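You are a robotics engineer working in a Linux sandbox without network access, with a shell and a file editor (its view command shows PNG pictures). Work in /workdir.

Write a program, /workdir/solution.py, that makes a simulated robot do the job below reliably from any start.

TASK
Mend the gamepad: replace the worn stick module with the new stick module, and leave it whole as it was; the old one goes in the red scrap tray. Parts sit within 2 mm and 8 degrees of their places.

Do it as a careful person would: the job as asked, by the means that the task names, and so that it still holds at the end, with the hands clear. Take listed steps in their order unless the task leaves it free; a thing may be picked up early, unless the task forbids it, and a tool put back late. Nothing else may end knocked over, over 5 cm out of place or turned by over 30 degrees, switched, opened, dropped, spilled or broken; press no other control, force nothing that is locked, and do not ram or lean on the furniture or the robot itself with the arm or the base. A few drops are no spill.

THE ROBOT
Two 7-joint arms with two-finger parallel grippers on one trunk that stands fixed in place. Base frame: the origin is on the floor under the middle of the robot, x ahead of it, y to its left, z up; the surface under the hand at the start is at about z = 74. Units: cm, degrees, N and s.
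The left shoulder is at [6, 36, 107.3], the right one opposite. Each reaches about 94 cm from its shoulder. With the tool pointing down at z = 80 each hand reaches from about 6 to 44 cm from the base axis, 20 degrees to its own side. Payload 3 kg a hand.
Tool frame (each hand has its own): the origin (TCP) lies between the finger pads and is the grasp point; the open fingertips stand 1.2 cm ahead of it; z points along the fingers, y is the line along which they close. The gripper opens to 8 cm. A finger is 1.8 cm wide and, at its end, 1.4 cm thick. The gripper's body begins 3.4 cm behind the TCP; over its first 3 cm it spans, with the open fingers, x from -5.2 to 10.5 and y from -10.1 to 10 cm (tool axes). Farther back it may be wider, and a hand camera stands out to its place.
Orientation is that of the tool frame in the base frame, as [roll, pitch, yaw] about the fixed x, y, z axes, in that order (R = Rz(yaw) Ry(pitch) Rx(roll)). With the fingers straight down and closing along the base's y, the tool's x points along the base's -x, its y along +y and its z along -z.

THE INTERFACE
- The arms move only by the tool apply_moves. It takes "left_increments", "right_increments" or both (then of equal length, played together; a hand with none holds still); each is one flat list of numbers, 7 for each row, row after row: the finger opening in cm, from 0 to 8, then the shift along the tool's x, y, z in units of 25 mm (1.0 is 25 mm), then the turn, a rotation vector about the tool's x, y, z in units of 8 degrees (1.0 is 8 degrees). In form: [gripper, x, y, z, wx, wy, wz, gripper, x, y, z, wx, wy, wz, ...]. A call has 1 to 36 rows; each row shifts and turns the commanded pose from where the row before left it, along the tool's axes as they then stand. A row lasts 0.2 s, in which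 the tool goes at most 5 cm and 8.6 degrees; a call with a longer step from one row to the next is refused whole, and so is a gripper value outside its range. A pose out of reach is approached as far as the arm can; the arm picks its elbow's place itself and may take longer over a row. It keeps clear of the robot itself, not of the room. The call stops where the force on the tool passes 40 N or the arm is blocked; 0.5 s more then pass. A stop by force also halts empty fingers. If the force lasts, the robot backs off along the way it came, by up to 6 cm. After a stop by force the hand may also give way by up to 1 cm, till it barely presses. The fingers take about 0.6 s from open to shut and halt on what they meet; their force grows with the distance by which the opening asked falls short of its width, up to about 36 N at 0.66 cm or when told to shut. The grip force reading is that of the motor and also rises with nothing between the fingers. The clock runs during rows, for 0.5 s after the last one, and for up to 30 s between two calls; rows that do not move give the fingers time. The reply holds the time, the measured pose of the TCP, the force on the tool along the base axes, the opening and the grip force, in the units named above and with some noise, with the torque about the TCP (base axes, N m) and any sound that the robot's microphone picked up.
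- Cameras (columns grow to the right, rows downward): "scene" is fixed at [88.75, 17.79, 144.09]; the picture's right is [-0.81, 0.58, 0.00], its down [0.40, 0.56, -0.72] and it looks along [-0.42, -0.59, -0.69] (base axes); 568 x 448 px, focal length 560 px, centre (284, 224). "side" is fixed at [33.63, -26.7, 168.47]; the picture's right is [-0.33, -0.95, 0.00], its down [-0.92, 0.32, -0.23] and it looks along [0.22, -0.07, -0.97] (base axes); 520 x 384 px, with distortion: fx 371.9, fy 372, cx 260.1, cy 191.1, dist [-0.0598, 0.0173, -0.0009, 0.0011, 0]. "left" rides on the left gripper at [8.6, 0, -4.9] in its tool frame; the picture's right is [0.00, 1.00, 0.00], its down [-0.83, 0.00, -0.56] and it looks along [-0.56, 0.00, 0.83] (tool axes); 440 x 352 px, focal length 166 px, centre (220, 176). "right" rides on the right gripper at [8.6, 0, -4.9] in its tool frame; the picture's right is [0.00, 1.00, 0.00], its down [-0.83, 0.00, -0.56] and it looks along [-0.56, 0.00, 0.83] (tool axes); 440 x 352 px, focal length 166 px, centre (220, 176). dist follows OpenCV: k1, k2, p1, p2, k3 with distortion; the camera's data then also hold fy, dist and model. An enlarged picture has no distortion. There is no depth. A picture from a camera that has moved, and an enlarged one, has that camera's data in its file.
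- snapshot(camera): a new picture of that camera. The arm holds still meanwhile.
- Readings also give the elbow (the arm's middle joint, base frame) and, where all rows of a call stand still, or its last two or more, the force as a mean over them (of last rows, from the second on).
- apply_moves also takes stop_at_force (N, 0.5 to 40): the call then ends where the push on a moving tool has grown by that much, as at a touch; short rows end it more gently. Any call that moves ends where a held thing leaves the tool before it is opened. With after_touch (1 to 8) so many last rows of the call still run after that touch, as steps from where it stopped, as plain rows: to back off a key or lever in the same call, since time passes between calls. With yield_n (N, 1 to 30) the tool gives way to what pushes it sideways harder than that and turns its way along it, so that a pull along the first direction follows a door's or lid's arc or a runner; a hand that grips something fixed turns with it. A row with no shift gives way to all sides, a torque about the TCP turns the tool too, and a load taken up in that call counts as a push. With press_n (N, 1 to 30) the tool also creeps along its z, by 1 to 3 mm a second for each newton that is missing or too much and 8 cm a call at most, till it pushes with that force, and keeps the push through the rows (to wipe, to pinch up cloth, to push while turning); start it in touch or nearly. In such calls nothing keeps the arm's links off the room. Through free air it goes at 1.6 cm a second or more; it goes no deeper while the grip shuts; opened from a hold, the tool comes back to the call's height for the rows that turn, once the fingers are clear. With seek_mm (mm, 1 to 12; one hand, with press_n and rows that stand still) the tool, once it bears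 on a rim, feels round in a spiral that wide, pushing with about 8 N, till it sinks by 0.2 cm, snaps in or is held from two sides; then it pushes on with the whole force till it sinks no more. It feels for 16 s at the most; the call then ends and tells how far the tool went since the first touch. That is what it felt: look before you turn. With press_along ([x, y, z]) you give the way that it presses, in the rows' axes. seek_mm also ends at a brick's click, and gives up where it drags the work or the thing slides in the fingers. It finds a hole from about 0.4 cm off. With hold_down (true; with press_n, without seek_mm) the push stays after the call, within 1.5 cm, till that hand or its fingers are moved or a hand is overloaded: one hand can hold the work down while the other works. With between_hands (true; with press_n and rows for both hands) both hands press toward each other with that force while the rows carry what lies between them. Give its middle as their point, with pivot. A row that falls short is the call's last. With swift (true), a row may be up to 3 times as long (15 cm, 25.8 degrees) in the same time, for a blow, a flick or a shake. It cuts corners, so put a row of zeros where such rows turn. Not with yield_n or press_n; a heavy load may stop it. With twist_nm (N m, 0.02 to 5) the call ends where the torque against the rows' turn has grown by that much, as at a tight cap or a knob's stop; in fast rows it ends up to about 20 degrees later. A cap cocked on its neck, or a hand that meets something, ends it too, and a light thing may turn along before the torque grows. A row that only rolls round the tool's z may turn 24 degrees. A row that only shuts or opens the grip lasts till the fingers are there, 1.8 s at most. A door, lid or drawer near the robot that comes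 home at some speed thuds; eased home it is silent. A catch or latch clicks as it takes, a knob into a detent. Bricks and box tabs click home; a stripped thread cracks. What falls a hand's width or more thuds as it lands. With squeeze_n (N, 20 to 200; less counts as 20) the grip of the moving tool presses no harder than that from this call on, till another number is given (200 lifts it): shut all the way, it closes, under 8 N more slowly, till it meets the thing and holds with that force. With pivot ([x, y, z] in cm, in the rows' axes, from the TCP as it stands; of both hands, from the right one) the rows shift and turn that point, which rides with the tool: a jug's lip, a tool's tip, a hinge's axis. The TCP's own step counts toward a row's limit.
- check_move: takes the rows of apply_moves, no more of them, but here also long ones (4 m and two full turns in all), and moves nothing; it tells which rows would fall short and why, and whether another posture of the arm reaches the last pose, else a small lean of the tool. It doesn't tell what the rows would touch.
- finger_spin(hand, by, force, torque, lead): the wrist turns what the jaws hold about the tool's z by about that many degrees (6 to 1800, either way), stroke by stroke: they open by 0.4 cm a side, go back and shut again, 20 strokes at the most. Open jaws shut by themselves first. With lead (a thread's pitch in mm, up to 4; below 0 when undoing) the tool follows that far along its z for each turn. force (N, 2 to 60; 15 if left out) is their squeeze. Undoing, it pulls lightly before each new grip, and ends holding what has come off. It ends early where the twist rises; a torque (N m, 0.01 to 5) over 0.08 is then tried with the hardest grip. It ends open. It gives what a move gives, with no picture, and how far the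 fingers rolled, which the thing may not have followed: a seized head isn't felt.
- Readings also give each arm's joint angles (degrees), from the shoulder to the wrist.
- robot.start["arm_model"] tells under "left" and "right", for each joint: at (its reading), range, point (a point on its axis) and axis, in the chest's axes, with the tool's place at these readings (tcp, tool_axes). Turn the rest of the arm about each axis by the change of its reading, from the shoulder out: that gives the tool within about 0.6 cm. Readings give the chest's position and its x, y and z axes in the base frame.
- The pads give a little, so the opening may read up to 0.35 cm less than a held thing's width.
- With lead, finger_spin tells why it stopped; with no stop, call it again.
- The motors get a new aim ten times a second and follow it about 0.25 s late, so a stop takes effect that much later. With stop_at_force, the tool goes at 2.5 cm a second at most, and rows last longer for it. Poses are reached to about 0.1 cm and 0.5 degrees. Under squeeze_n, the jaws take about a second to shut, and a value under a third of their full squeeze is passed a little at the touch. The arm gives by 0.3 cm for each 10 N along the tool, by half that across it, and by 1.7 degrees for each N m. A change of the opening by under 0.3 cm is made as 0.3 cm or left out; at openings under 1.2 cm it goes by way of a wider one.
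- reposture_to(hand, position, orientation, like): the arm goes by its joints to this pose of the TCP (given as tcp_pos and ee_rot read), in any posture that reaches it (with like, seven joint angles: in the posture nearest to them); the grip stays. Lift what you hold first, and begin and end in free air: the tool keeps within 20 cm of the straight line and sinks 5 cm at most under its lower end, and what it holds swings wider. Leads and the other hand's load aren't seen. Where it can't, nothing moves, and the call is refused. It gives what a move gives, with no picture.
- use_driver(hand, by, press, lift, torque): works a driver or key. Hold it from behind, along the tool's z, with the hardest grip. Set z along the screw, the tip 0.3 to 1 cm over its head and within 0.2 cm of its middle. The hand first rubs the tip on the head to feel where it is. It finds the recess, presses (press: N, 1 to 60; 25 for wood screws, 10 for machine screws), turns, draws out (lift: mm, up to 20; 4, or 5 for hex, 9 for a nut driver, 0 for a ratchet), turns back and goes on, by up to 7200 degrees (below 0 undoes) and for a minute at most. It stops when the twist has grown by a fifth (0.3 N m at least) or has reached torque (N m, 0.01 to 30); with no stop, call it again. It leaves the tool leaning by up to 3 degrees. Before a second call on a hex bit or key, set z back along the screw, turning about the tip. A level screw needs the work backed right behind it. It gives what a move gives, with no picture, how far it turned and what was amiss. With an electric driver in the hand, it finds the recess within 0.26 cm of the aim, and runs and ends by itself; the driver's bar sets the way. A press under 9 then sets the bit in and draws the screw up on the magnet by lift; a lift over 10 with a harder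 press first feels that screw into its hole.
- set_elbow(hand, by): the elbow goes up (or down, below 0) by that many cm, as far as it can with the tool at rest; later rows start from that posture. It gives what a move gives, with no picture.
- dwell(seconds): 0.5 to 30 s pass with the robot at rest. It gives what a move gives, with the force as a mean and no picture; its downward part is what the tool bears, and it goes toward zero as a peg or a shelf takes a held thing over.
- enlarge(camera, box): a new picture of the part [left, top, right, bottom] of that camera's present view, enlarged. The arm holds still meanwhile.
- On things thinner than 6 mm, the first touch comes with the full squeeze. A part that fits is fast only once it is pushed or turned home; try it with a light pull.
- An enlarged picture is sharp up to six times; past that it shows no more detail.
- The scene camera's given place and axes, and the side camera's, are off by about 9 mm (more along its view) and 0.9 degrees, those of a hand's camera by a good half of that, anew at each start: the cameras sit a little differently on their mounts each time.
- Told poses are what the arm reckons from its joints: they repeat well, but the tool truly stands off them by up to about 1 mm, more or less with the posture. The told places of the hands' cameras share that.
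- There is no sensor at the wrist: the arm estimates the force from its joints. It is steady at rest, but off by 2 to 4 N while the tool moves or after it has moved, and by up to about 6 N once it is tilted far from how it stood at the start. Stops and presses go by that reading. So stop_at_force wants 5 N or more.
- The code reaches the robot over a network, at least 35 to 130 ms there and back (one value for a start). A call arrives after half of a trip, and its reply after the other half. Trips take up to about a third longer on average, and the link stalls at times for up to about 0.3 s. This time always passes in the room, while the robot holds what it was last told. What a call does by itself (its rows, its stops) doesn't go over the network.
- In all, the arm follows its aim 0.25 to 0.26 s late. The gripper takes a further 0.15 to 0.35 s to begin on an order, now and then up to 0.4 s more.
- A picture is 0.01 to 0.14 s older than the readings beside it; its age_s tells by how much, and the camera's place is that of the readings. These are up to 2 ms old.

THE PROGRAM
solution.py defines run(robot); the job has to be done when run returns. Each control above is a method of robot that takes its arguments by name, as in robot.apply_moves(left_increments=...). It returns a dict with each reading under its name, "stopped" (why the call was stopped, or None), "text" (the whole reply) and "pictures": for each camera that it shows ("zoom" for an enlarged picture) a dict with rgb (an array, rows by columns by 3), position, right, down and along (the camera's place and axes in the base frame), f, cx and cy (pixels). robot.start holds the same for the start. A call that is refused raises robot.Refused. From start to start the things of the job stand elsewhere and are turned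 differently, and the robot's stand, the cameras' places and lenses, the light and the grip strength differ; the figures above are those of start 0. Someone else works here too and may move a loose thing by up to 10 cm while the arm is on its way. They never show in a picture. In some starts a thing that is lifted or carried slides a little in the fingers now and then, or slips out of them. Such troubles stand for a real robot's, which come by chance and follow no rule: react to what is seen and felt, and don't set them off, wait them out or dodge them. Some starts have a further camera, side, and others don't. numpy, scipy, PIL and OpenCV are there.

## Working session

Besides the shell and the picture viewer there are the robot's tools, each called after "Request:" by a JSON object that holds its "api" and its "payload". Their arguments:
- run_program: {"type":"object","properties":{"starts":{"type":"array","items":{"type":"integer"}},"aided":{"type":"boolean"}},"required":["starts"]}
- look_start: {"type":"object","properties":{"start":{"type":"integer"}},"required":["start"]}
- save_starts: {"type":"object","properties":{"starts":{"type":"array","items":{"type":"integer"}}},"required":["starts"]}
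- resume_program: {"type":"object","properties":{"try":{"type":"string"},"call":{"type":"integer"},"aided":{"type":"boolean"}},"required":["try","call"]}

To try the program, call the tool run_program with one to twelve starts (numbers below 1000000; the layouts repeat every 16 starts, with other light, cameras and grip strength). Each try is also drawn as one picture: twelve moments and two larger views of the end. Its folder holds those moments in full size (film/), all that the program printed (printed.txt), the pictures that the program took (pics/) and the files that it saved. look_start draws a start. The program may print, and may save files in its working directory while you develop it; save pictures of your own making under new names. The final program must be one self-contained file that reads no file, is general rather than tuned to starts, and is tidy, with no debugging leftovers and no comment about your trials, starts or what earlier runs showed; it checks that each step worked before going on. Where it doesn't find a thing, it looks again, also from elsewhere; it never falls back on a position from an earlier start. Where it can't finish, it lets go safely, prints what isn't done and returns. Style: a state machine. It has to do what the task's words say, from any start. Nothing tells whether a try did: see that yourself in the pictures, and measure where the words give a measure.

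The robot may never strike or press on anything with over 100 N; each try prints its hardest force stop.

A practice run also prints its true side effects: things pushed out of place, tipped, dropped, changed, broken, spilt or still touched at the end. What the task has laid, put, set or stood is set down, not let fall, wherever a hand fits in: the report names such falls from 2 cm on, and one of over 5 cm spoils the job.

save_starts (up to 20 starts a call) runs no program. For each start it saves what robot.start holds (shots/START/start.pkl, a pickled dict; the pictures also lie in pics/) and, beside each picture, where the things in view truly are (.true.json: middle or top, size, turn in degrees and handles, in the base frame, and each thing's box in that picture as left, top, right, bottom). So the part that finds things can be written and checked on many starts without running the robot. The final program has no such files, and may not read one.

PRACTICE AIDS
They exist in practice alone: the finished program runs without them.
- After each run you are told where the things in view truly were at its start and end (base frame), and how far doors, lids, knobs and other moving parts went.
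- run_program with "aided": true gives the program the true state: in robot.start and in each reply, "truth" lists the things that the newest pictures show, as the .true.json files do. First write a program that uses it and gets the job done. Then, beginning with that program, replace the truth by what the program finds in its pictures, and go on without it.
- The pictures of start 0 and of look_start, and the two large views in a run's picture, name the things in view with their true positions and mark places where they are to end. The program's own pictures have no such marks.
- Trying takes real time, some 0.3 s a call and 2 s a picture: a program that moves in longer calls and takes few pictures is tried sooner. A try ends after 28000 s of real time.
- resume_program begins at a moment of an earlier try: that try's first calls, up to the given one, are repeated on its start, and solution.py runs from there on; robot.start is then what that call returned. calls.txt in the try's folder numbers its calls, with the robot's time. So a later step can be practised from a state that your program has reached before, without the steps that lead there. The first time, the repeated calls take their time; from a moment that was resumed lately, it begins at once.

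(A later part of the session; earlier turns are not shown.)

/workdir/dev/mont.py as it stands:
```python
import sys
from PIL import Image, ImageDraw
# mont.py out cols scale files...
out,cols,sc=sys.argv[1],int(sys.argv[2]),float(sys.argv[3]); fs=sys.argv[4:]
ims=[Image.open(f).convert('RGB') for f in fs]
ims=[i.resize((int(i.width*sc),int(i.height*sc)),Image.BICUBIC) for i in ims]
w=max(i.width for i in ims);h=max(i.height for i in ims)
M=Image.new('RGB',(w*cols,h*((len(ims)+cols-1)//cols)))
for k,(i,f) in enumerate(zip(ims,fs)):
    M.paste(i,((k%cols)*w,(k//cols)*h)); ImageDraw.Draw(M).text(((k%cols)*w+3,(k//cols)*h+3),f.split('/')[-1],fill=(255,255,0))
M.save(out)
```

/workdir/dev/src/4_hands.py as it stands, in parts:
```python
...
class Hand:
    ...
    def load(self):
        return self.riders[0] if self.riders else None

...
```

View /workdir/runs/034_start1/film.png

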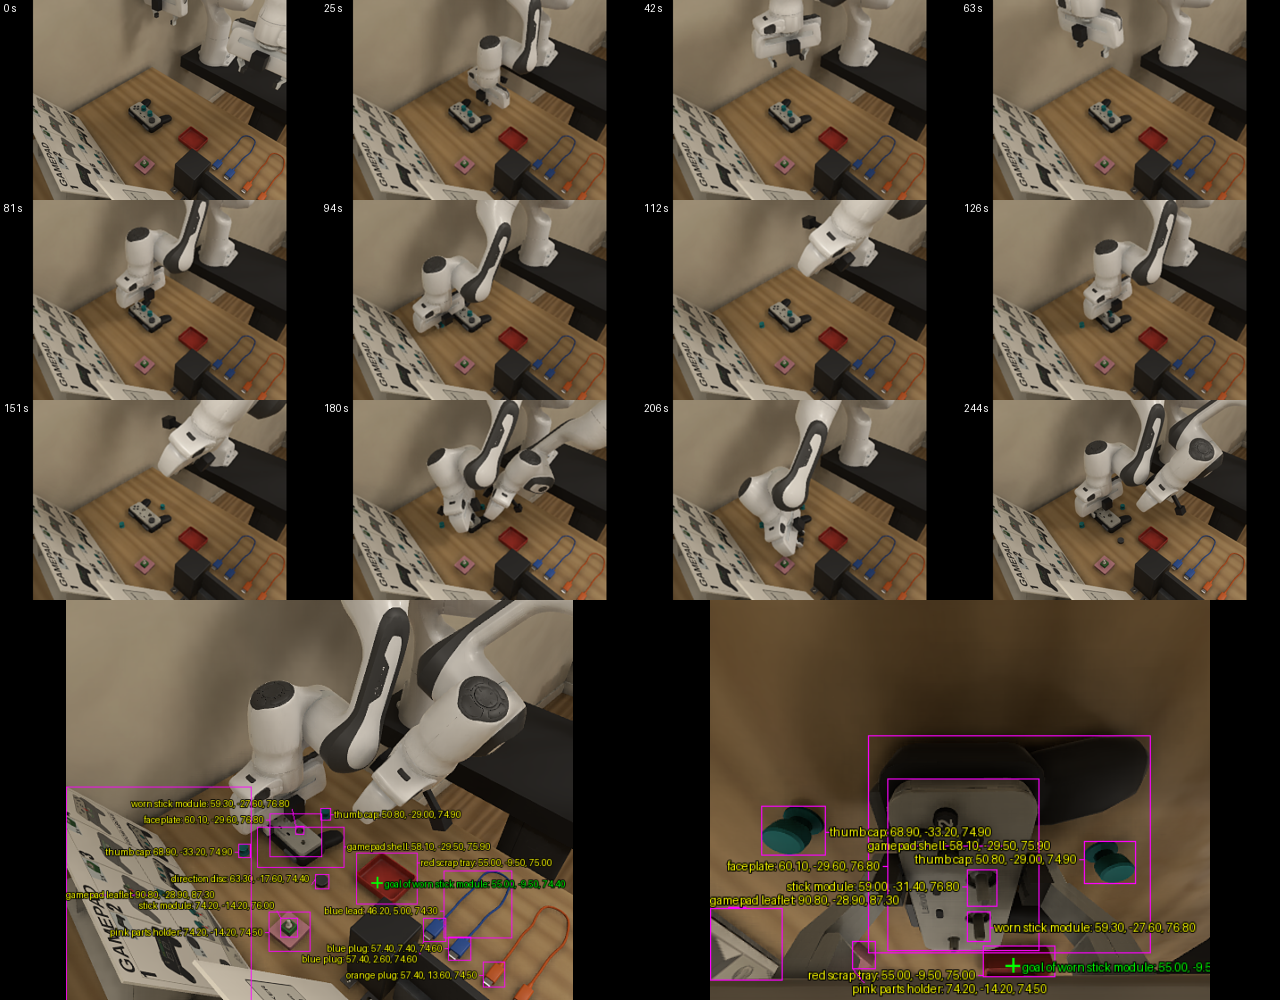

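```bash
cd /workdir; R=runs/034_start5; python dev/mont.py dev/v.png 3 0.6 $R/f010* $R/f012* $R/f013* $R/f016* $R/f015* $R/f017*; python -c "
import pickle;s=pickle.load(open('shots/0/start.pkl','rb'));m=s['arm_model']['right']
import pprint;pprint.pprint(m,width=200,compact=True)"
```

```text
{'at': [-14.08, -43.21, 2.4, 158.97, 1.83, 64.23, -13.14],
 'axis': [[0.0, 0.0, 1.0], [0.2433, 0.9699, 0.0], [-0.664, 0.1666, 0.7289], [0.2136, 0.9765, -0.0286], [0.877, -0.2045, -0.4348], [0.2272, 0.9739, 0.0001], [-0.0001, 0.0001, -1.0]],
 'point': [[6.0, -36.0, 0.0], [6.0, -36.0, 0.0], [-14.98, -30.74, 23.03], [-9.07, -31.86, 28.68], [28.16, -40.28, 19.4], [28.16, -40.28, 19.4], [36.72, -42.27, 8.7]],
 'range': [[-164.0, 164.0], [-99.0, 99.0], [-164.0, 164.0], [6.0, 174.0], [-164.0, 164.0], [-33.0, 179.0], [-209.0, 119.0]],
 'slides': [False, False, False, False, False, False, False],
 'tcp': [36.72, -42.27, -1.3],
 'tool_axes': [[-1.0, -0.0002, 0.0001], [-0.0002, 1.0, 0.0001], [-0.0001, 0.0001, -1.0]]}
```

View /workdir/dev/v.png

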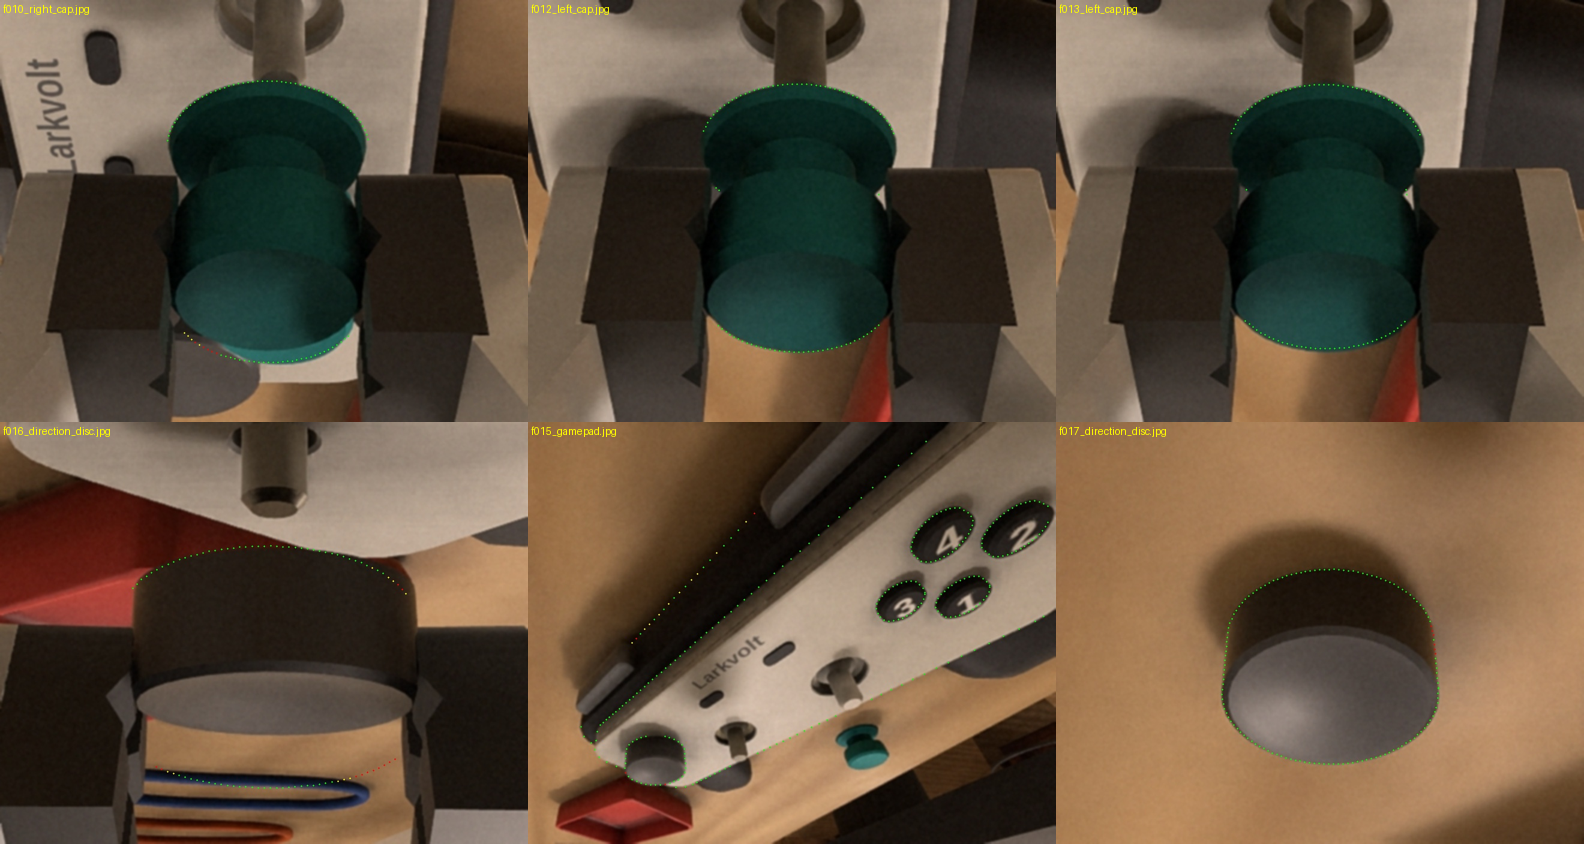

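```bash
cd /workdir; ls; ls dev dev/src dev/exp; wc -l dev/src/*; cat dev/build.sh; cat dev/src/1_models.py dev/src/2_vision.py
```

```text
dev
pics
runs
shots
solution.py
start0
dev:
base.py
build.sh
cols.py
debug.py
ed.py
exp
fit0.py
fit1.py
lay.py
mont.py
off.py
src
t1.py
t2.py
t3.py
t4.py
t5.py
t6.py
top.py
v.png

dev/exp:
e1.py

dev/src:
1_models.py
2_vision.py
3_room.py
4_hands.py
5_bench.py
6_job.py
  268 dev/src/1_models.py
  234 dev/src/2_vision.py
   70 dev/src/3_room.py
  128 dev/src/4_hands.py
  255 dev/src/5_bench.py
  345 dev/src/6_job.py
 1300 total
#!/bin/bash
# build.sh [verbosity|final] [checkpoint] [experiment file]
cd /workdir; cat dev/src/[0-9]*.py > solution.py
if [ "$1" != final ]; then echo "VERBOSE=${1:-1}; RESUME='${2:+/workdir/$2}'; CKPT=${CKPT:-1}" >> solution.py; cat dev/debug.py $3 >> solution.py; fi
python -c "import ast;ast.parse(open('solution.py').read())"
"""Mend the gamepad: swap its worn stick module for the new one.

The right hand does the work and looks through its own camera; the left hand holds the pad down
while a part is pulled. Every thing is a set of rounded prisms that is first found by its colours
and then fitted to the edges in a close picture. A state machine (class Job) takes the caps, the
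disc, the faceplate and the worn module off, fits the new module and puts the rest back on.

Units are cm, degrees and N. Poses are 4 x 4 matrices with z up. A hand's pose has its origin at
the TCP, its y along the line on which the fingers close and its camera on the -x side.
"""
import copy
import itertools

import cv2
import numpy as np
from scipy import ndimage
from scipy.spatial.transform import Rotation
from scipy.stats import theilslopes


class Trouble(Exception):
    """A step did not turn out as it should."""


# ------------------------------------------------------------------------------------------ poses

def pose(x=0.0, y=0.0, z=0.0, yaw=0.0, lean=0.0):
    """The pose at a point, turned by yaw; a lean above 0 tips its underside toward its x."""
    matrix = np.eye(4)
    matrix[:3, :3] = Rotation.from_euler("ZY", [yaw, -lean], degrees=True).as_matrix()
    matrix[:3, 3] = x, y, z
    return matrix


def twist(step):
    """The pose made of a shift and a rotation vector."""
    matrix = pose(*step[:3])
    matrix[:3, :3] = Rotation.from_rotvec(step[3:], degrees=True).as_matrix()
    return matrix


def turn_between(start, end):
    """The rotation vector from one pose to another, in the first one's axes."""
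    return Rotation.from_matrix(start[:3, :3].T @ end[:3, :3]).as_rotvec(degrees=True)


def apart(first, second):
    return float(np.linalg.norm(first[:3, 3] - second[:3, 3]))


def raised(matrix, by):
    return pose(z=by) @ matrix


def apply(matrix, points):
    return np.asarray(points) @ matrix[:3, :3].T + matrix[:3, 3]


def yaw_of(matrix):
    return float(np.degrees(np.arctan2(-matrix[0, 1], matrix[1, 1])))


def wrapped(angle, middle=0.0):
    return (angle - middle + 180.0) % 360.0 - 180.0 + middle


def ramp(value, low, high):
    return np.clip((value - low) / (high - low), 0.0, 1.0)


inverse = np.linalg.inv


# ----------------------------------------------------------------------------------------- shapes

class Solid:
    """An upright prism with rounded corners. Only a sharp one is exact enough to be fitted."""

    def __init__(self, colour, half, radius, low, high, at=(0, 0, 0), bevel=0.0, sharp=True):
        self.colour, self.half, self.radius = colour, np.array(half, float), radius
        self.low, self.high, self.sharp = low, high, sharp
        self.frame = pose(at[0], at[1], 0.0, at[2])
        self.owner = None
        angles = (np.arange(32) + 0.5) * np.pi / 16
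        spokes = np.c_[np.cos(angles), np.sin(angles)]
        rings = [np.c_[np.sign(spokes) * (self.half - radius) + spokes * max(radius - inset, 0.0),
                       np.full(32, z)]
                 for z, inset in ((low, 0.0), (high - bevel, 0.0), (high, bevel))]
        self.points = apply(self.frame, np.vstack(rings))

    def placed(self, matrix, owner=None, sunk=-np.inf):
        """A copy at a pose, less what is hidden in a socket of that depth."""
        other = copy.copy(self)
        other.points = apply(matrix, np.maximum(self.points, [-np.inf, -np.inf, sunk]))
        other.frame, other.owner = matrix @ self.frame, owner
        return other

    def distance(self, points):
        local = apply(inverse(self.frame), points)
        beyond = np.maximum(np.abs(local[:, :2]) - self.half + self.radius, 0.0)
        sideways = np.hypot(*beyond.T) - self.radius
        upward = np.maximum(local[:, 2] - self.high, self.low - local[:, 2])
        outside = np.hypot(np.maximum(sideways, 0.0), np.maximum(upward, 0.0))
        return outside + np.minimum(np.maximum(sideways, upward), 0.0)


def cylinder(colour, radius, low, high, at=(0, 0), **options):
    return Solid(colour, (radius, radius), radius, low, high, (*at, 0), **options)


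def block(xs, ys, zs):
    """A piece of a hand, given by its extent along each axis."""
    half = np.ptp(xs) / 2, np.ptp(ys) / 2
    return Solid("hand", half, 0.0, *zs, (np.mean(xs), np.mean(ys), 0), sharp=False)


STICKS = ((1.9, -0.9), (-1.9, -0.9))
POST = (-4.8, 0.6)
BUTTONS = ((5.75, 0.6), (4.8, 1.55), (3.85, 0.6), (4.8, -0.35))

SHELL = [Solid("dark", (7.45, 3.26), 1.29, 0.1, 2.2, bevel=0.18),
         Solid("green", (3.41, 0.71), 0.01, 2.2, 2.21, (0, 1.5, 0)),
         cylinder("grey", 0.3, 2.2, 3.8, POST, sharp=False),
         *[Solid("dark", (1.75, 3.0), 1.3, 0.0, 2.3, (5.75 * side, -5.2, 14 * side), sharp=False)
           for side in (1, -1)],
         *[Solid("grey", (1.7, 0.45), 0.1, 0.8, 2.0, (4.55 * side, 3.6, 0), sharp=False)
           for side in (1, -1)]]
PLATE = [Solid("light", (6.8, 2.7), 1.0, 0.0, 1.0, bevel=0.07),
         *[cylinder("button", 0.43, 1.0, 1.245, at, bevel=0.05) for at in BUTTONS]]
DISC = [cylinder("grey", 1.2, 0.0, 0.88, bevel=0.05)]
CAP = [cylinder("teal", 1.04, 0.0, 0.08), cylinder("teal", 0.5, 0.0, 1.0),
       cylinder("teal", 0.94, 0.9, 1.7, bevel=0.1)]
HOLDER = [Solid("pink", (2.5, 2.5), 0.31, 0.0, 1.0, bevel=0.05)]
TRAY = [Solid("red", (4.24, 3.75), 0.81, 0.0, 2.0, bevel=0.08)]


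def module(colour):
    return [Solid(colour, (1.01, 1.01), 0.08, 0.0, 1.4, bevel=0.06),
            Solid("in " + colour, (0.75, 0.75), 0.01, 1.4, 1.41),
            cylinder("stick", 0.55, 1.4, 1.8, bevel=0.2, sharp=False),
            cylinder("stick", 0.3, 1.4, 2.8, sharp=False)]


def hand_solids(width):
    solids = [block((-2.3, 2.3), (-10.2, 10.2), (3.45, 11.0)),
              block((2.3, 5.2), (-1.7, 1.7), (4.5, 8.4)),
              block((-11.2, -2.3), (-1.5, 1.5), (4.5, 8.2)),
              block((-4.5, 4.5), (-4.5, 4.5), (11.0, 28.0)),
              block((-3.0, 3.0), (-9.3, 9.3), (12.0, 16.0))]
    return solids + finger_solids(width)


def finger_solids(width):
    return [block((-depth, depth), (side * width / 2, side * (width / 2 + thickness)), zs)
            for side in (1, -1)
            for depth, thickness, zs in ((0.95, 1.45, (-1.2, 1.0)), (1.1, 2.7, (1.0, 3.45)))]


def underside(solids):
    """Points on the solids' lower faces and upper corners, for checks of clearance."""
    clouds = []
    for solid in solids:
        xs, ys = (np.linspace(-half, half, int(half * 1.6) + 2) for half in solid.half)
        face = np.array(list(itertools.product(xs, ys, [solid.low])))
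        corners = np.array(list(itertools.product(xs[[0, -1]], ys[[0, -1]], [solid.high])))
        clouds.append(apply(solid.frame, np.vstack([face, corners])))
    return np.vstack(clouds)


class Grasp:
    """A hand's pose on a thing, and the width that the fingers close on."""

    def __init__(self, at, width):
        self.at, self.width = at, width
        self.opening = min(width + 1.7, 8.0)


class Thing:
    """A loose thing. It lies by itself, or sits at a seat of its host, or is held by a hand."""

    def __init__(self, name, shape, symmetry, grasps=()):
        self.name, self.shape, self.symmetry, self.grasps = name, shape, symmetry, grasps
        self.host, self.seat, self.sunk = None, None, 0.0
        self.riders = []

    @property
    def pose(self):
        return self.seat if self.host is None else self.host.pose @ self.seat

    @property
    def carrier(self):
        """The thing that it sits on, or else itself."""
        return self.host if isinstance(self.host, Thing) else self

    def put(self, seat, host=None, sunk=0.0):
        if self.host is not None:
            self.host.riders.remove(self)
        self.host, self.seat, self.sunk = host, seat, sunk
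        if host is not None:
            host.riders.append(self)

    def solids(self, matrix=None):
        """Its solids and those of its riders, where it is or at the given pose."""
        matrix = self.pose if matrix is None else matrix
        solids = [solid.placed(matrix, self, self.sunk) for solid in self.shape]
        for rider in self.riders:
            solids += rider.solids(matrix @ rider.seat)
        return solids


class Part(Thing):
    """A thing that snaps onto the pad. Its first grasp is the one that it is fitted with.

    A tight part is pulled while the left hand holds the pad. The hands then only have room for
    each other with the grasp `pull` and with the left hand turned by `hold_turn` on the pad.
    """

    def __init__(self, name, shape, symmetry, grasps, home, entry, pull, hold_turn, tight=True):
        super().__init__(name, shape, symmetry, grasps)
        self.home, self.entry = home, entry
        self.pull, self.hold_turn, self.tight = pull, hold_turn, tight

    @property
    def off_grasp(self):
        return self.pull if self.tight else self.grasps[0]

    def seat_on(self, pad):
        self.put(self.home, pad, pad.shape[0].high - self.home[2, 3])


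def make_grasp(height, width, turn=0, lean=0, along=0.0):
    return Grasp(pose(along, 0, height + 0.012 * lean, 180 + turn, lean), width)


def grasps_around(height, width, turns, leans=(0, 20), along=0.0):
    return [make_grasp(height, width, turn, lean, along) for lean in leans for turn in turns]


ANY_TURN = (0, 30, -30, 60, -60, 90, -90, 120, -120, 150, -150, 180)


def make_pad():
    handles = [Grasp(pose(6.05 * side, -5.6, 1.8, turn + 14 * side), 3.4)
               for turn in (90, -90) for side in (-1, 1)]
    return Thing("gamepad", SHELL, 360, grasps_around(2.2, 6.45, (0, 180), (0,)) + handles)


def make_cap(name, stick):
    return Part(name, CAP, 0, grasps_around(1.8, 1.78, ANY_TURN), pose(*stick, 3.2), 1.0,
                make_grasp(1.8, 1.78, 12, 20), 6.0, tight=False)


def make_disc():
    return Part("direction disc", DISC, 0, grasps_around(1.38, 2.3, ANY_TURN), pose(*POST, 3.2), 0.6,
                make_grasp(1.33, 2.3, 42, 21), 33.0)


def make_plate():
    grasps = [grasp for along in (0.5, -3.0, 3.0)
              for grasp in grasps_around(1.4, 5.35, (0, 180), along=along)]
    return Part("faceplate", PLATE, 360, grasps, pose(z=2.2), 2.0,
                make_grasp(1.4, 5.35, along=2.2), 8.0)


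def make_module(name, stick):
    grasps = grasps_around(2.15, 1.9, (0, 90, -90, 180)) + grasps_around(3.2, 0.55, ANY_TURN, (0,))
    return Part(name, module("green"), 90, grasps, pose(*stick, 1.4), 0.8,
                make_grasp(3.1, 0.55, 40, 20), 28.0)


# ----------------------------------------------------------------------------------------- vision

# The right hand's camera in that hand's frame; its columns are right, down and along.
CAMERA = np.array([[0.0, 0.827, 0.5622, -8.6],
                   [1.0, 0.0, 0.0, 0.0],
                   [0.0, 0.5622, -0.827, 4.76],
                   [0.0, 0.0, 0.0, 1.0]])

# Weights on log R, G, B whose sum falls at the outline of a solid of that colour.
CUES = {"teal": (-1, 1, 0), "light": (0, 0, 1), "dark": (0, -1, 0), "grey": (-1, 0, 0.5),
        "green": (-0.5, 1, -0.5), "brown": (1, -0.5, -0.5), "red": (1, -1, 0), "pink": (0, -1, 1),
        "button": (0, -1, 0), "in green": (0.5, -1, 0.5), "in brown": (-1, 0.5, 0.5)}

# Prior spreads of a fit: shift along x, y, z and turn about them.
ON_TABLE = (2.0, 2.0, 0.0, 0.0, 0.0, 10.0)
MOUNT_SPREAD = (0.5, 0.5, 1.0, 0.6, 0.6, 0.6)
EDGE_NOISE = 0.08


def log_colours(rgb):
    """Redness, blueness and brightness on a log scale."""
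    red, green, blue = np.moveaxis(np.log(rgb + 6.0), -1, 0)
    return np.stack([red - green, blue - green, green], -1)


def colour_masks(relative):
    """How well each pixel fits each colour, from log colours relative to the table's wood."""
    red, blue, bright = np.moveaxis(relative, -1, 0)
    neutral = ramp(blue - red, 0.17, 0.33) * ramp(red, -0.7, -0.5) * ramp(red, 0.1, -0.02)
    return {"wood": (ramp(blue - red, 0.32, 0.18) * ramp(np.abs(red), 0.26, 0.16)
                     * ramp(blue, 0.28, 0.18) * ramp(bright, -0.85, -0.6)),
            "dark": neutral * ramp(bright, -0.3, -0.55),
            "button": neutral * ramp(bright, -0.2, -0.45),
            "grey": neutral * ramp(bright, -0.05, -0.25),
            "light": neutral * ramp(bright, -0.5, -0.25),
            "teal": ramp(red, -0.4, -0.65) * ramp(blue, 0.0, 0.15),
            "green": ramp(red, -0.2, -0.45) * ramp(blue, 0.25, 0.1),
            "brown": ramp(red, 0.06, 0.16) * ramp(blue, 0.12, 0.0),
            "red": ramp(red, 0.3, 0.45) * ramp(blue, -0.05, 0.1),
            "pink": ramp(red, -0.08, 0.03) * ramp(red, 0.42, 0.3) * ramp(blue, 0.15, 0.28)}


def hull_of(pixels):
    return cv2.convexHull(pixels.astype(np.float32), returnPoints=False)[:, 0]


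def outward(edges):
    return np.c_[edges[:, 1], -edges[:, 0]] / (np.linalg.norm(edges, axis=1)[:, None] + 1e-9)


def within(corners, pixels, margin):
    normals = outward(np.roll(corners, -1, 0) - corners)
    return (pixels @ normals.T - (corners * normals).sum(1) < margin).all(1)


class View:
    """A picture, the pose of the hand that took it and the solids that stood in its way."""

    def __init__(self, eye, picture, hand_pose, blockers):
        self.eye, self.hand_pose, self.blockers = eye, hand_pose, blockers
        self.rgb = cv2.GaussianBlur(picture["rgb"].astype(np.float32), (0, 0), 0.8)
        self.size = np.array(self.rgb.shape[1::-1])
        self.focal = picture["f"]
        self.centre = np.array([picture["cx"], picture["cy"]]) - 0.5

    def in_camera(self, points, mount=None):
        mount = self.eye.mount if mount is None else mount
        return apply(inverse(self.hand_pose @ CAMERA @ twist(mount)), points)

    def project(self, points, mount=None):
        local = self.in_camera(points, mount)
        return self.centre + self.focal * local[..., :2] / np.maximum(local[..., 2:], 0.5)

    def silhouette(self, solids, margin):
        mask = np.zeros(self.rgb.shape[:2], np.uint8)
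        for solid in solids:
            pixels = self.project(solid.points)
            cv2.fillConvexPoly(mask, np.round(pixels[hull_of(pixels)]).astype(np.int32), 1)
        return cv2.dilate(mask, np.ones((2 * margin + 1,) * 2, np.uint8)).astype(np.float32)

    def votes(self):
        """For each colour, 1 where the picture has it, -1 where not and 0 where it is blocked."""
        clear = 1.0 - self.silhouette(self.blockers, 4)
        masks = colour_masks(log_colours(self.rgb) - self.eye.wood)
        return {colour: (2.0 * mask - 1.0) * clear for colour, mask in masks.items()}

    def from_above(self, image, xs, ys, z):
        """An image of this view, laid out on a level plane; rows follow x and columns y."""
        points = np.stack([*np.meshgrid(xs, ys, indexing="ij"), np.full((len(xs), len(ys)), z)], -1)
        pixels = self.project(points).astype(np.float32)
        return cv2.remap(image.astype(np.float32), pixels[..., 0], pixels[..., 1], cv2.INTER_LINEAR)

    def outline(self, solids, others=()):
        """Points on the solids' visible outlines, with their normals, cues and owners."""
        everything = [*solids, *others, *self.blockers]
        pixels = [self.project(solid.points) for solid in everything]
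        hulls = [hull_of(projected) for projected in pixels]
        found = []
        for solid, projected, hull in zip(solids, pixels, hulls):
            if not solid.sharp:
                continue
            following = np.roll(hull, -1)
            edges = projected[following] - projected[hull]
            lengths = np.linalg.norm(edges, axis=1)
            ends = np.cumsum(lengths)
            along = np.arange(0.0, ends[-1], max(4.0, ends[-1] / 150))
            side = np.searchsorted(ends, along, "right")
            rest = ((ends[side] - along) / lengths[side])[:, None]
            points = solid.points[hull[side]] * rest + solid.points[following[side]] * (1 - rest)
            spots = self.project(points)
            keep = ((spots > 6) & (spots < self.size - 7)).all(1)
            for other, its_pixels, its_hull in zip(everything, pixels, hulls):
                alike = other.colour == solid.colour
                taller = other.points[:, 2].max() > solid.points[:, 2].min() + 0.1
                if other is not solid and (alike or taller):
                    keep &= ~within(its_pixels[its_hull], spots, 0 if alike else 3)
            found.append((points[keep], outward(edges)[side][keep],
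                          np.tile(CUES[solid.colour], (keep.sum(), 1)),
                          np.full(keep.sum(), solid.owner)))
        return [np.concatenate(column) for column in zip(*found)]

    def edges(self, spots, normals, cues, reach):
        """How far along each normal the matching edge lies, and how clearly it shows."""
        step = max(0.5, reach / 12)
        flank = int(np.ceil(2.5 / step))
        count = int(reach / step) + 1 + flank
        offsets = np.arange(-count, count + 1) * step
        probes = (spots[:, None] + normals[:, None] * offsets[:, None]).astype(np.float32)
        colours = cv2.remap(self.rgb, probes[..., 0], probes[..., 1], cv2.INTER_LINEAR,
                            borderMode=cv2.BORDER_REPLICATE)
        level = (np.log(colours + 6.0) * cues[:, None]).sum(2)
        fall = ramp(level[:, :-2 * flank] - level[:, 2 * flank:], 0.0, 0.3)
        slope = np.linalg.norm(np.gradient(colours, axis=1), axis=2)[:, flank:-flank]
        offsets = offsets[flank:-flank]
        best = np.argmax(slope * fall * np.exp(-0.5 * (offsets / reach) ** 2), 1)
        rows, peak = np.arange(len(best)), np.clip(best, 1, len(offsets) - 2)
        before, at, after = (slope[rows, peak + k] for k in (-1, 0, 1))
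        part = np.clip(0.5 * (before - after) / np.minimum(before - 2 * at + after, -1e-3), -1, 1)
        return offsets[peak] + part * step, fall[rows, best] * (best == peak)


class Eye:
    """Finds and measures things; learns the wood's colour and how the camera sits on its mount."""

    def __init__(self):
        self.mount = np.zeros(6)
        self.wood = None

    def learn_wood(self, views, table):
        xs, ys = np.arange(44.0, 66.0), np.arange(-50.0, -5.0)
        patches = [view.from_above(view.rgb, xs, ys, table) for view in views]
        self.wood = np.median(log_colours(np.array(patches)).reshape(-1, 3), 0)

    def search(self, thing, views, xs, ys, base, ground="wood"):
        """Matches the thing's colours, as seen from above, over a grid: scores and best yaws."""
        cell = xs[1] - xs[0]
        solids = sorted(thing.solids(pose()), key=lambda solid: solid.points[:, 2].max())
        votes = [view.votes() for view in views]
        heights = {solid.colour: solid.points[:, 2].max() for solid in solids}
        colours = [colour for colour in heights if colour in votes[0]]
        maps = {}
        for colour in (*colours, ground):
            plans = [view.from_above(vote[colour], xs, ys, base + heights.get(colour, 0.0))
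                     for view, vote in zip(views, votes)]
            maps[colour] = np.sum(plans, 0) / np.maximum(np.count_nonzero(plans, 0), 1)
        radius = int((max(np.hypot(*solid.points[:, :2].T).max() for solid in solids) + 2) / cell)
        yaws = np.arange(0.0, max(thing.symmetry, 1), 6.0)
        scores = []
        for yaw in yaws:
            paint = np.zeros((2 * radius + 1,) * 2, np.uint8)
            for solid in solids:
                if solid.colour in colours:
                    top = apply(pose(yaw=yaw), solid.points[-32:])[:, 1::-1] / cell + radius
                    cv2.fillConvexPoly(paint, np.round(top * 8).astype(np.int32),
                                       colours.index(solid.colour) + 1, shift=3)
            gap = ndimage.distance_transform_edt(paint == 0) * cell
            layers = {colour: paint == k + 1 for k, colour in enumerate(colours)}
            layers[ground] = (gap > 0.6) & (gap < 1.8)
            weights = {colour: np.sqrt(layer.sum()) for colour, layer in layers.items()}
            total = sum(cv2.filter2D(maps[colour], -1, layer / weights[colour],
                                     borderType=cv2.BORDER_CONSTANT)
                        for colour, layer in layers.items() if layer.any())
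            scores.append(total / sum(weights.values()))
        return np.max(scores, 0), yaws[np.argmax(scores, 0)]

    def fit(self, thing, views, spread=ON_TABLE, axes=None, reach=0.7, others=(), calibrate=False):
        """The thing's pose that fits the edges best, and the share of each part's outline seen."""
        start = thing.pose
        axes = start if axes is None else axes
        spreads = np.r_[spread, np.array(MOUNT_SPREAD) * calibrate]
        spreads[5] *= thing.symmetry > 0
        free = np.flatnonzero(spreads)
        state = np.r_[np.zeros(6), self.mount]

        def placement(values):
            return axes @ twist(values[:6]) @ inverse(axes) @ start

        for reach in np.geomspace(reach, 0.09, 7):
            here = placement(state)
            sightings = []
            for view in views:
                points, normals, cues, owners = view.outline(thing.solids(here), others)
                if len(points):
                    scale = view.focal / view.in_camera(points)[:, 2]
                    spots = view.project(points)
                    shift, clear = view.edges(spots, normals, cues, max(2.5, reach * scale.mean()))
                    sightings.append((view, apply(inverse(here), points), normals / scale[:, None],
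                                      spots + normals * shift[:, None], clear, owners))
            if not sightings:
                return start, {"all": 0.0}

            def misses(values):
                there = placement(values)
                return np.concatenate([
                    ((view.project(apply(there, local), values[6:]) - aims) * ways).sum(1)
                    for view, local, ways, aims, _, _ in sightings])

            clear, owners = (np.concatenate([seen[k] for seen in sightings]) for k in (4, 5))
            miss = misses(state)
            slopes = np.array([(misses(state + 0.01 * np.eye(12)[k]) - miss) / 0.01 for k in free])
            prior, step = spreads[free] ** -2.0, np.zeros(len(free))
            for _ in range(8):
                outlying = (miss + step @ slopes) / max(0.02, reach / 4)
                weighted = slopes * clear ** 2 / (1 + outlying ** 2) / EDGE_NOISE ** 2
                step = -np.linalg.solve(weighted @ slopes.T + np.diag(prior),
                                        weighted @ miss + prior * state[free])
            state[free] += step
            self.mount = state[6:].copy()
        agrees = (clear > 0.4) & (np.abs(misses(state)) < 0.07)
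        support = {owner: agrees[owners == owner].mean() for owner in set(owners)
                   if (owners == owner).sum() > 12}
        return placement(state), {**support, "all": agrees.sum() / max(len(agrees), 40)}
```

```bash
cd /workdir; cat dev/src/3_room.py dev/src/4_hands.py
```

```text
# ------------------------------------------------------------------------------------------- room

CELL = 0.5
GRID_X = np.arange(15.0, 105.0, CELL)
GRID_Y = np.arange(-80.0, 30.0, CELL)
LEVELS = np.arange(0.0, 28.0, CELL)
LEAFLET_LEAN = np.tan(np.radians(26.0))


class Room:
    """The fixed surroundings. A ray that reaches the table's wood runs through free space."""

    def __init__(self, views, things, table):
        self.table = table
        solids = [solid for thing in things for solid in thing.solids()]
        masks = [self.open_pixels(view, solids) for view in views]

        def seen(z):
            return np.array([view.from_above(mask, GRID_X, GRID_Y, table + z)
                             for view, mask in zip(views, masks)])

        self.edge = self.near_edge(views[0])
        profile = seen(0.0)[:, (GRID_X > self.edge + 3.0) & (GRID_X < self.edge + 35.0)].mean((0, 1))
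        rise = ndimage.gaussian_filter1d(profile, 2.0, order=1)
        self.wall = GRID_Y[np.argmax(rise * (GRID_Y < -40.0))]

        free = np.logical_or.accumulate([seen(z).max(0) > 0.5 for z in LEVELS])
        height = ndimage.grey_closing(CELL * (~free).sum(0), size=3)
        height[GRID_X < self.edge + 1.0] = 0.0
        height = np.minimum(height, self.leaflet(height))
        height[:, GRID_Y <= self.wall] = np.inf
        self.height = height
        self.space = ndimage.distance_transform_edt(LEVELS >= height[..., None], CELL) - CELL / 2
        bare = (height == 0.0) & (GRID_X > self.edge + 1.0)[:, None]
        self.bare = ndimage.distance_transform_edt(bare, CELL)

    @staticmethod
    def open_pixels(view, solids):
        """The broad patches of a picture that show wood or one of the loose things on it."""
        mask = (view.votes()["wood"] > 0.2) | (view.silhouette(solids, 3) > 0)
        patches, _ = ndimage.label(ndimage.binary_opening(mask, iterations=1))
        broad = np.bincount(patches.ravel())[patches] > 300
        return (patches > 0) & broad & (view.silhouette(view.blockers, 4) == 0)

    def near_edge(self, view):
        """The table's edge toward the robot: the farthest step in colour that runs right across."""
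        xs = np.arange(GRID_X[0], 55.0, 0.25)
        plan = np.log(view.from_above(view.rgb, xs, np.arange(-52.0, -5.0, 0.5), self.table) + 6.0)
        steps = np.percentile(np.abs(plan[3:] - plan[:-3]).sum(2), 35, axis=1)
        return xs[np.flatnonzero(steps >= min(0.42, steps.max()))[-1]]

    def leaflet(self, height):
        """A bound on the height beyond the foot of the leaflet, which leans back from it."""
        span = (GRID_Y > self.wall + 8.0) & (GRID_Y < self.wall + 42.0)
        tall = (height > 3.0) & (GRID_X > self.edge + 30.0)[:, None]
        slope, foot = theilslopes(GRID_X[np.argmax(tall[:, span], 0)], GRID_Y[span])[:2]
        beyond = GRID_X[:, None] - (foot - CELL + slope * GRID_Y)
        return np.where((beyond > 0.0) & (GRID_Y < self.wall + 49.0), beyond / LEAFLET_LEAN, np.inf)

    def clearance(self, points):
        index = (points - [GRID_X[0], GRID_Y[0], self.table]) / CELL
        found = ndimage.map_coordinates(self.space, index.T, order=1, mode="nearest")
        return np.where(points[:, 2] > self.table + LEVELS[-1] + 2.0, points[:, 1] - self.wall, found)

    def bare_around(self, points):
        """How far the bare table top reaches around each point."""
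        index = (points[:, :2] - [GRID_X[0], GRID_Y[0]]) / CELL
        return ndimage.map_coordinates(self.bare, index.T, order=1)


# ------------------------------------------------------------------------------------------ hands

TO_TOOL = np.array([-1.0, 1.0, -1.0])
FINGERTIP = 1.2
GUARD = 7.0
SQUEEZE = 36.0


class Link:
    """Calls the robot, and keeps its newest readings and the sounds that it heard."""

    def __init__(self, robot):
        self.robot, self.readings, self.sounds = robot, dict(robot.start), ""

    def call(self, control, **arguments):
        try:
            reply = getattr(self.robot, control)(**arguments)
        except self.robot.Refused as refusal:
            raise Trouble(f"{control} was refused: {refusal}") from None
        self.readings.update(reply)
        self.sounds += " ".join(line for line in reply["text"].split("\n") if line.startswith("heard"))
        return reply


class Hand:
    def __init__(self, link, side, middle_yaw):
        self.link, self.side, self.middle_yaw = link, side, middle_yaw
        self.shoulder = np.array([6.0, 36.0 if side == "left" else -36.0, 107.3])
        self.opening = self.width
        self.riders = []

    def reading(self, name):
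        return self.link.readings[f"{self.side}_{name}"]

    @property
    def pose(self):
        matrix = pose(*self.reading("tcp_pos"))
        turn = Rotation.from_euler("xyz", self.reading("ee_rot"), degrees=True)
        matrix[:3, :3] = turn.as_matrix() * TO_TOOL
        return matrix

    @property
    def width(self):
        return self.reading("width")

    @property
    def load(self):
        return self.riders[0] if self.riders else None

    def solids(self):
        return [solid.placed(self.pose) for solid in hand_solids(self.width)]

    def cloud(self):
        """Points of the hand and of its load, in the hand's frame."""
        load = self.load.solids(self.load.seat) if self.load else []
        return underside(hand_solids(self.width) + load)

    def yaw(self, matrix):
        """A pose's yaw within the one full turn that this hand keeps to."""
        return wrapped(yaw_of(matrix), self.middle_yaw)

    def reaches(self, matrix, spare=0.0):
        ahead, aside, up = apply(matrix, [0.0, 0.0, 20.7]) - self.shoulder
        stretch = np.hypot(np.hypot(ahead, aside) - 8.8, up)
        roll = self.yaw(matrix) - np.degrees(np.arctan2(aside, ahead))
        return 24.0 + spare < stretch < 69.5 - spare and -100.0 < roll < 185.0

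    def path(self, start, end, step, turn=7.5):
        """Evenly spaced poses from start to end."""
        ends = np.array([[*matrix[:3, 3], self.yaw(matrix),
                          *turn_between(pose(yaw=yaw_of(matrix)), matrix)] for matrix in (start, end)])
        change = ends[1] - ends[0]
        turning = abs(change[3]) + np.linalg.norm(change[4:])
        count = int(max(apart(start, end) / step, turning / turn)) + 1
        return [pose(*at[:4]) @ twist([0, 0, 0, *at[4:]]) for at in np.linspace(*ends, count + 1)]

    def rows(self, poses):
        return [[self.opening, *(apply(inverse(start), end[:3, 3]) * TO_TOOL / 2.5),
                 *(turn_between(start, end) * TO_TOOL / 8.0)] for start, end in zip(poses, poses[1:])]

    def play(self, rows, **options):
        """Runs the rows; returns why they were stopped, if they were."""
        for first in range(0, len(rows), 36):
            numbers = [float(number) for row in rows[first:first + 36] for number in row]
            reply = self.link.call("apply_moves", **{f"{self.side}_increments": numbers}, **options)
            if reply["stopped"]:
                return reply["stopped"]
        return None

    def stay(self, count, **options):
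        return self.play([[self.opening, 0, 0, 0, 0, 0, 0]] * count, **options)

    def slide(self, goal, step, **options):
        return self.play(self.rows(self.path(self.pose, goal, step)), **options)

    def move(self, goal, step=3.5, **options):
        """A straight move that has to arrive."""
        for _ in range(3):
            stopped = self.slide(goal, step, **options)
            if stopped:
                raise Trouble(f"the {self.side} hand was stopped: {stopped}")
            if apart(self.pose, goal) < 0.3 and np.linalg.norm(turn_between(self.pose, goal)) < 1.5:
                return
        raise Trouble(f"the {self.side} hand fell short")

    def settle(self, goal):
        """Corrects the pose until the readings agree closely with the goal."""
        for _ in range(5):
            miss = np.linalg.norm((self.pose - goal)[:2, 3])
            if miss < 0.025 and np.linalg.norm(turn_between(self.pose, goal)) < 0.25:
                return
            self.play(self.rows([self.pose, raised(goal, 0.35), goal]))

    def touch(self, goal, step=0.12):
        """Creeps toward the goal; tells whether something stopped it."""
        return bool(self.slide(goal, step, stop_at_force=GUARD))

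    def press(self, force, count, **options):
        """Pushes straight down."""
        down = -self.pose[2, :3] * TO_TOOL
        return self.stay(count, press_n=force, press_along=down.tolist(), **options)

    def set_opening(self, opening):
        if abs(opening - self.opening) > 0.05:
            self.opening = opening
            self.stay(7, squeeze_n=SQUEEZE)
```

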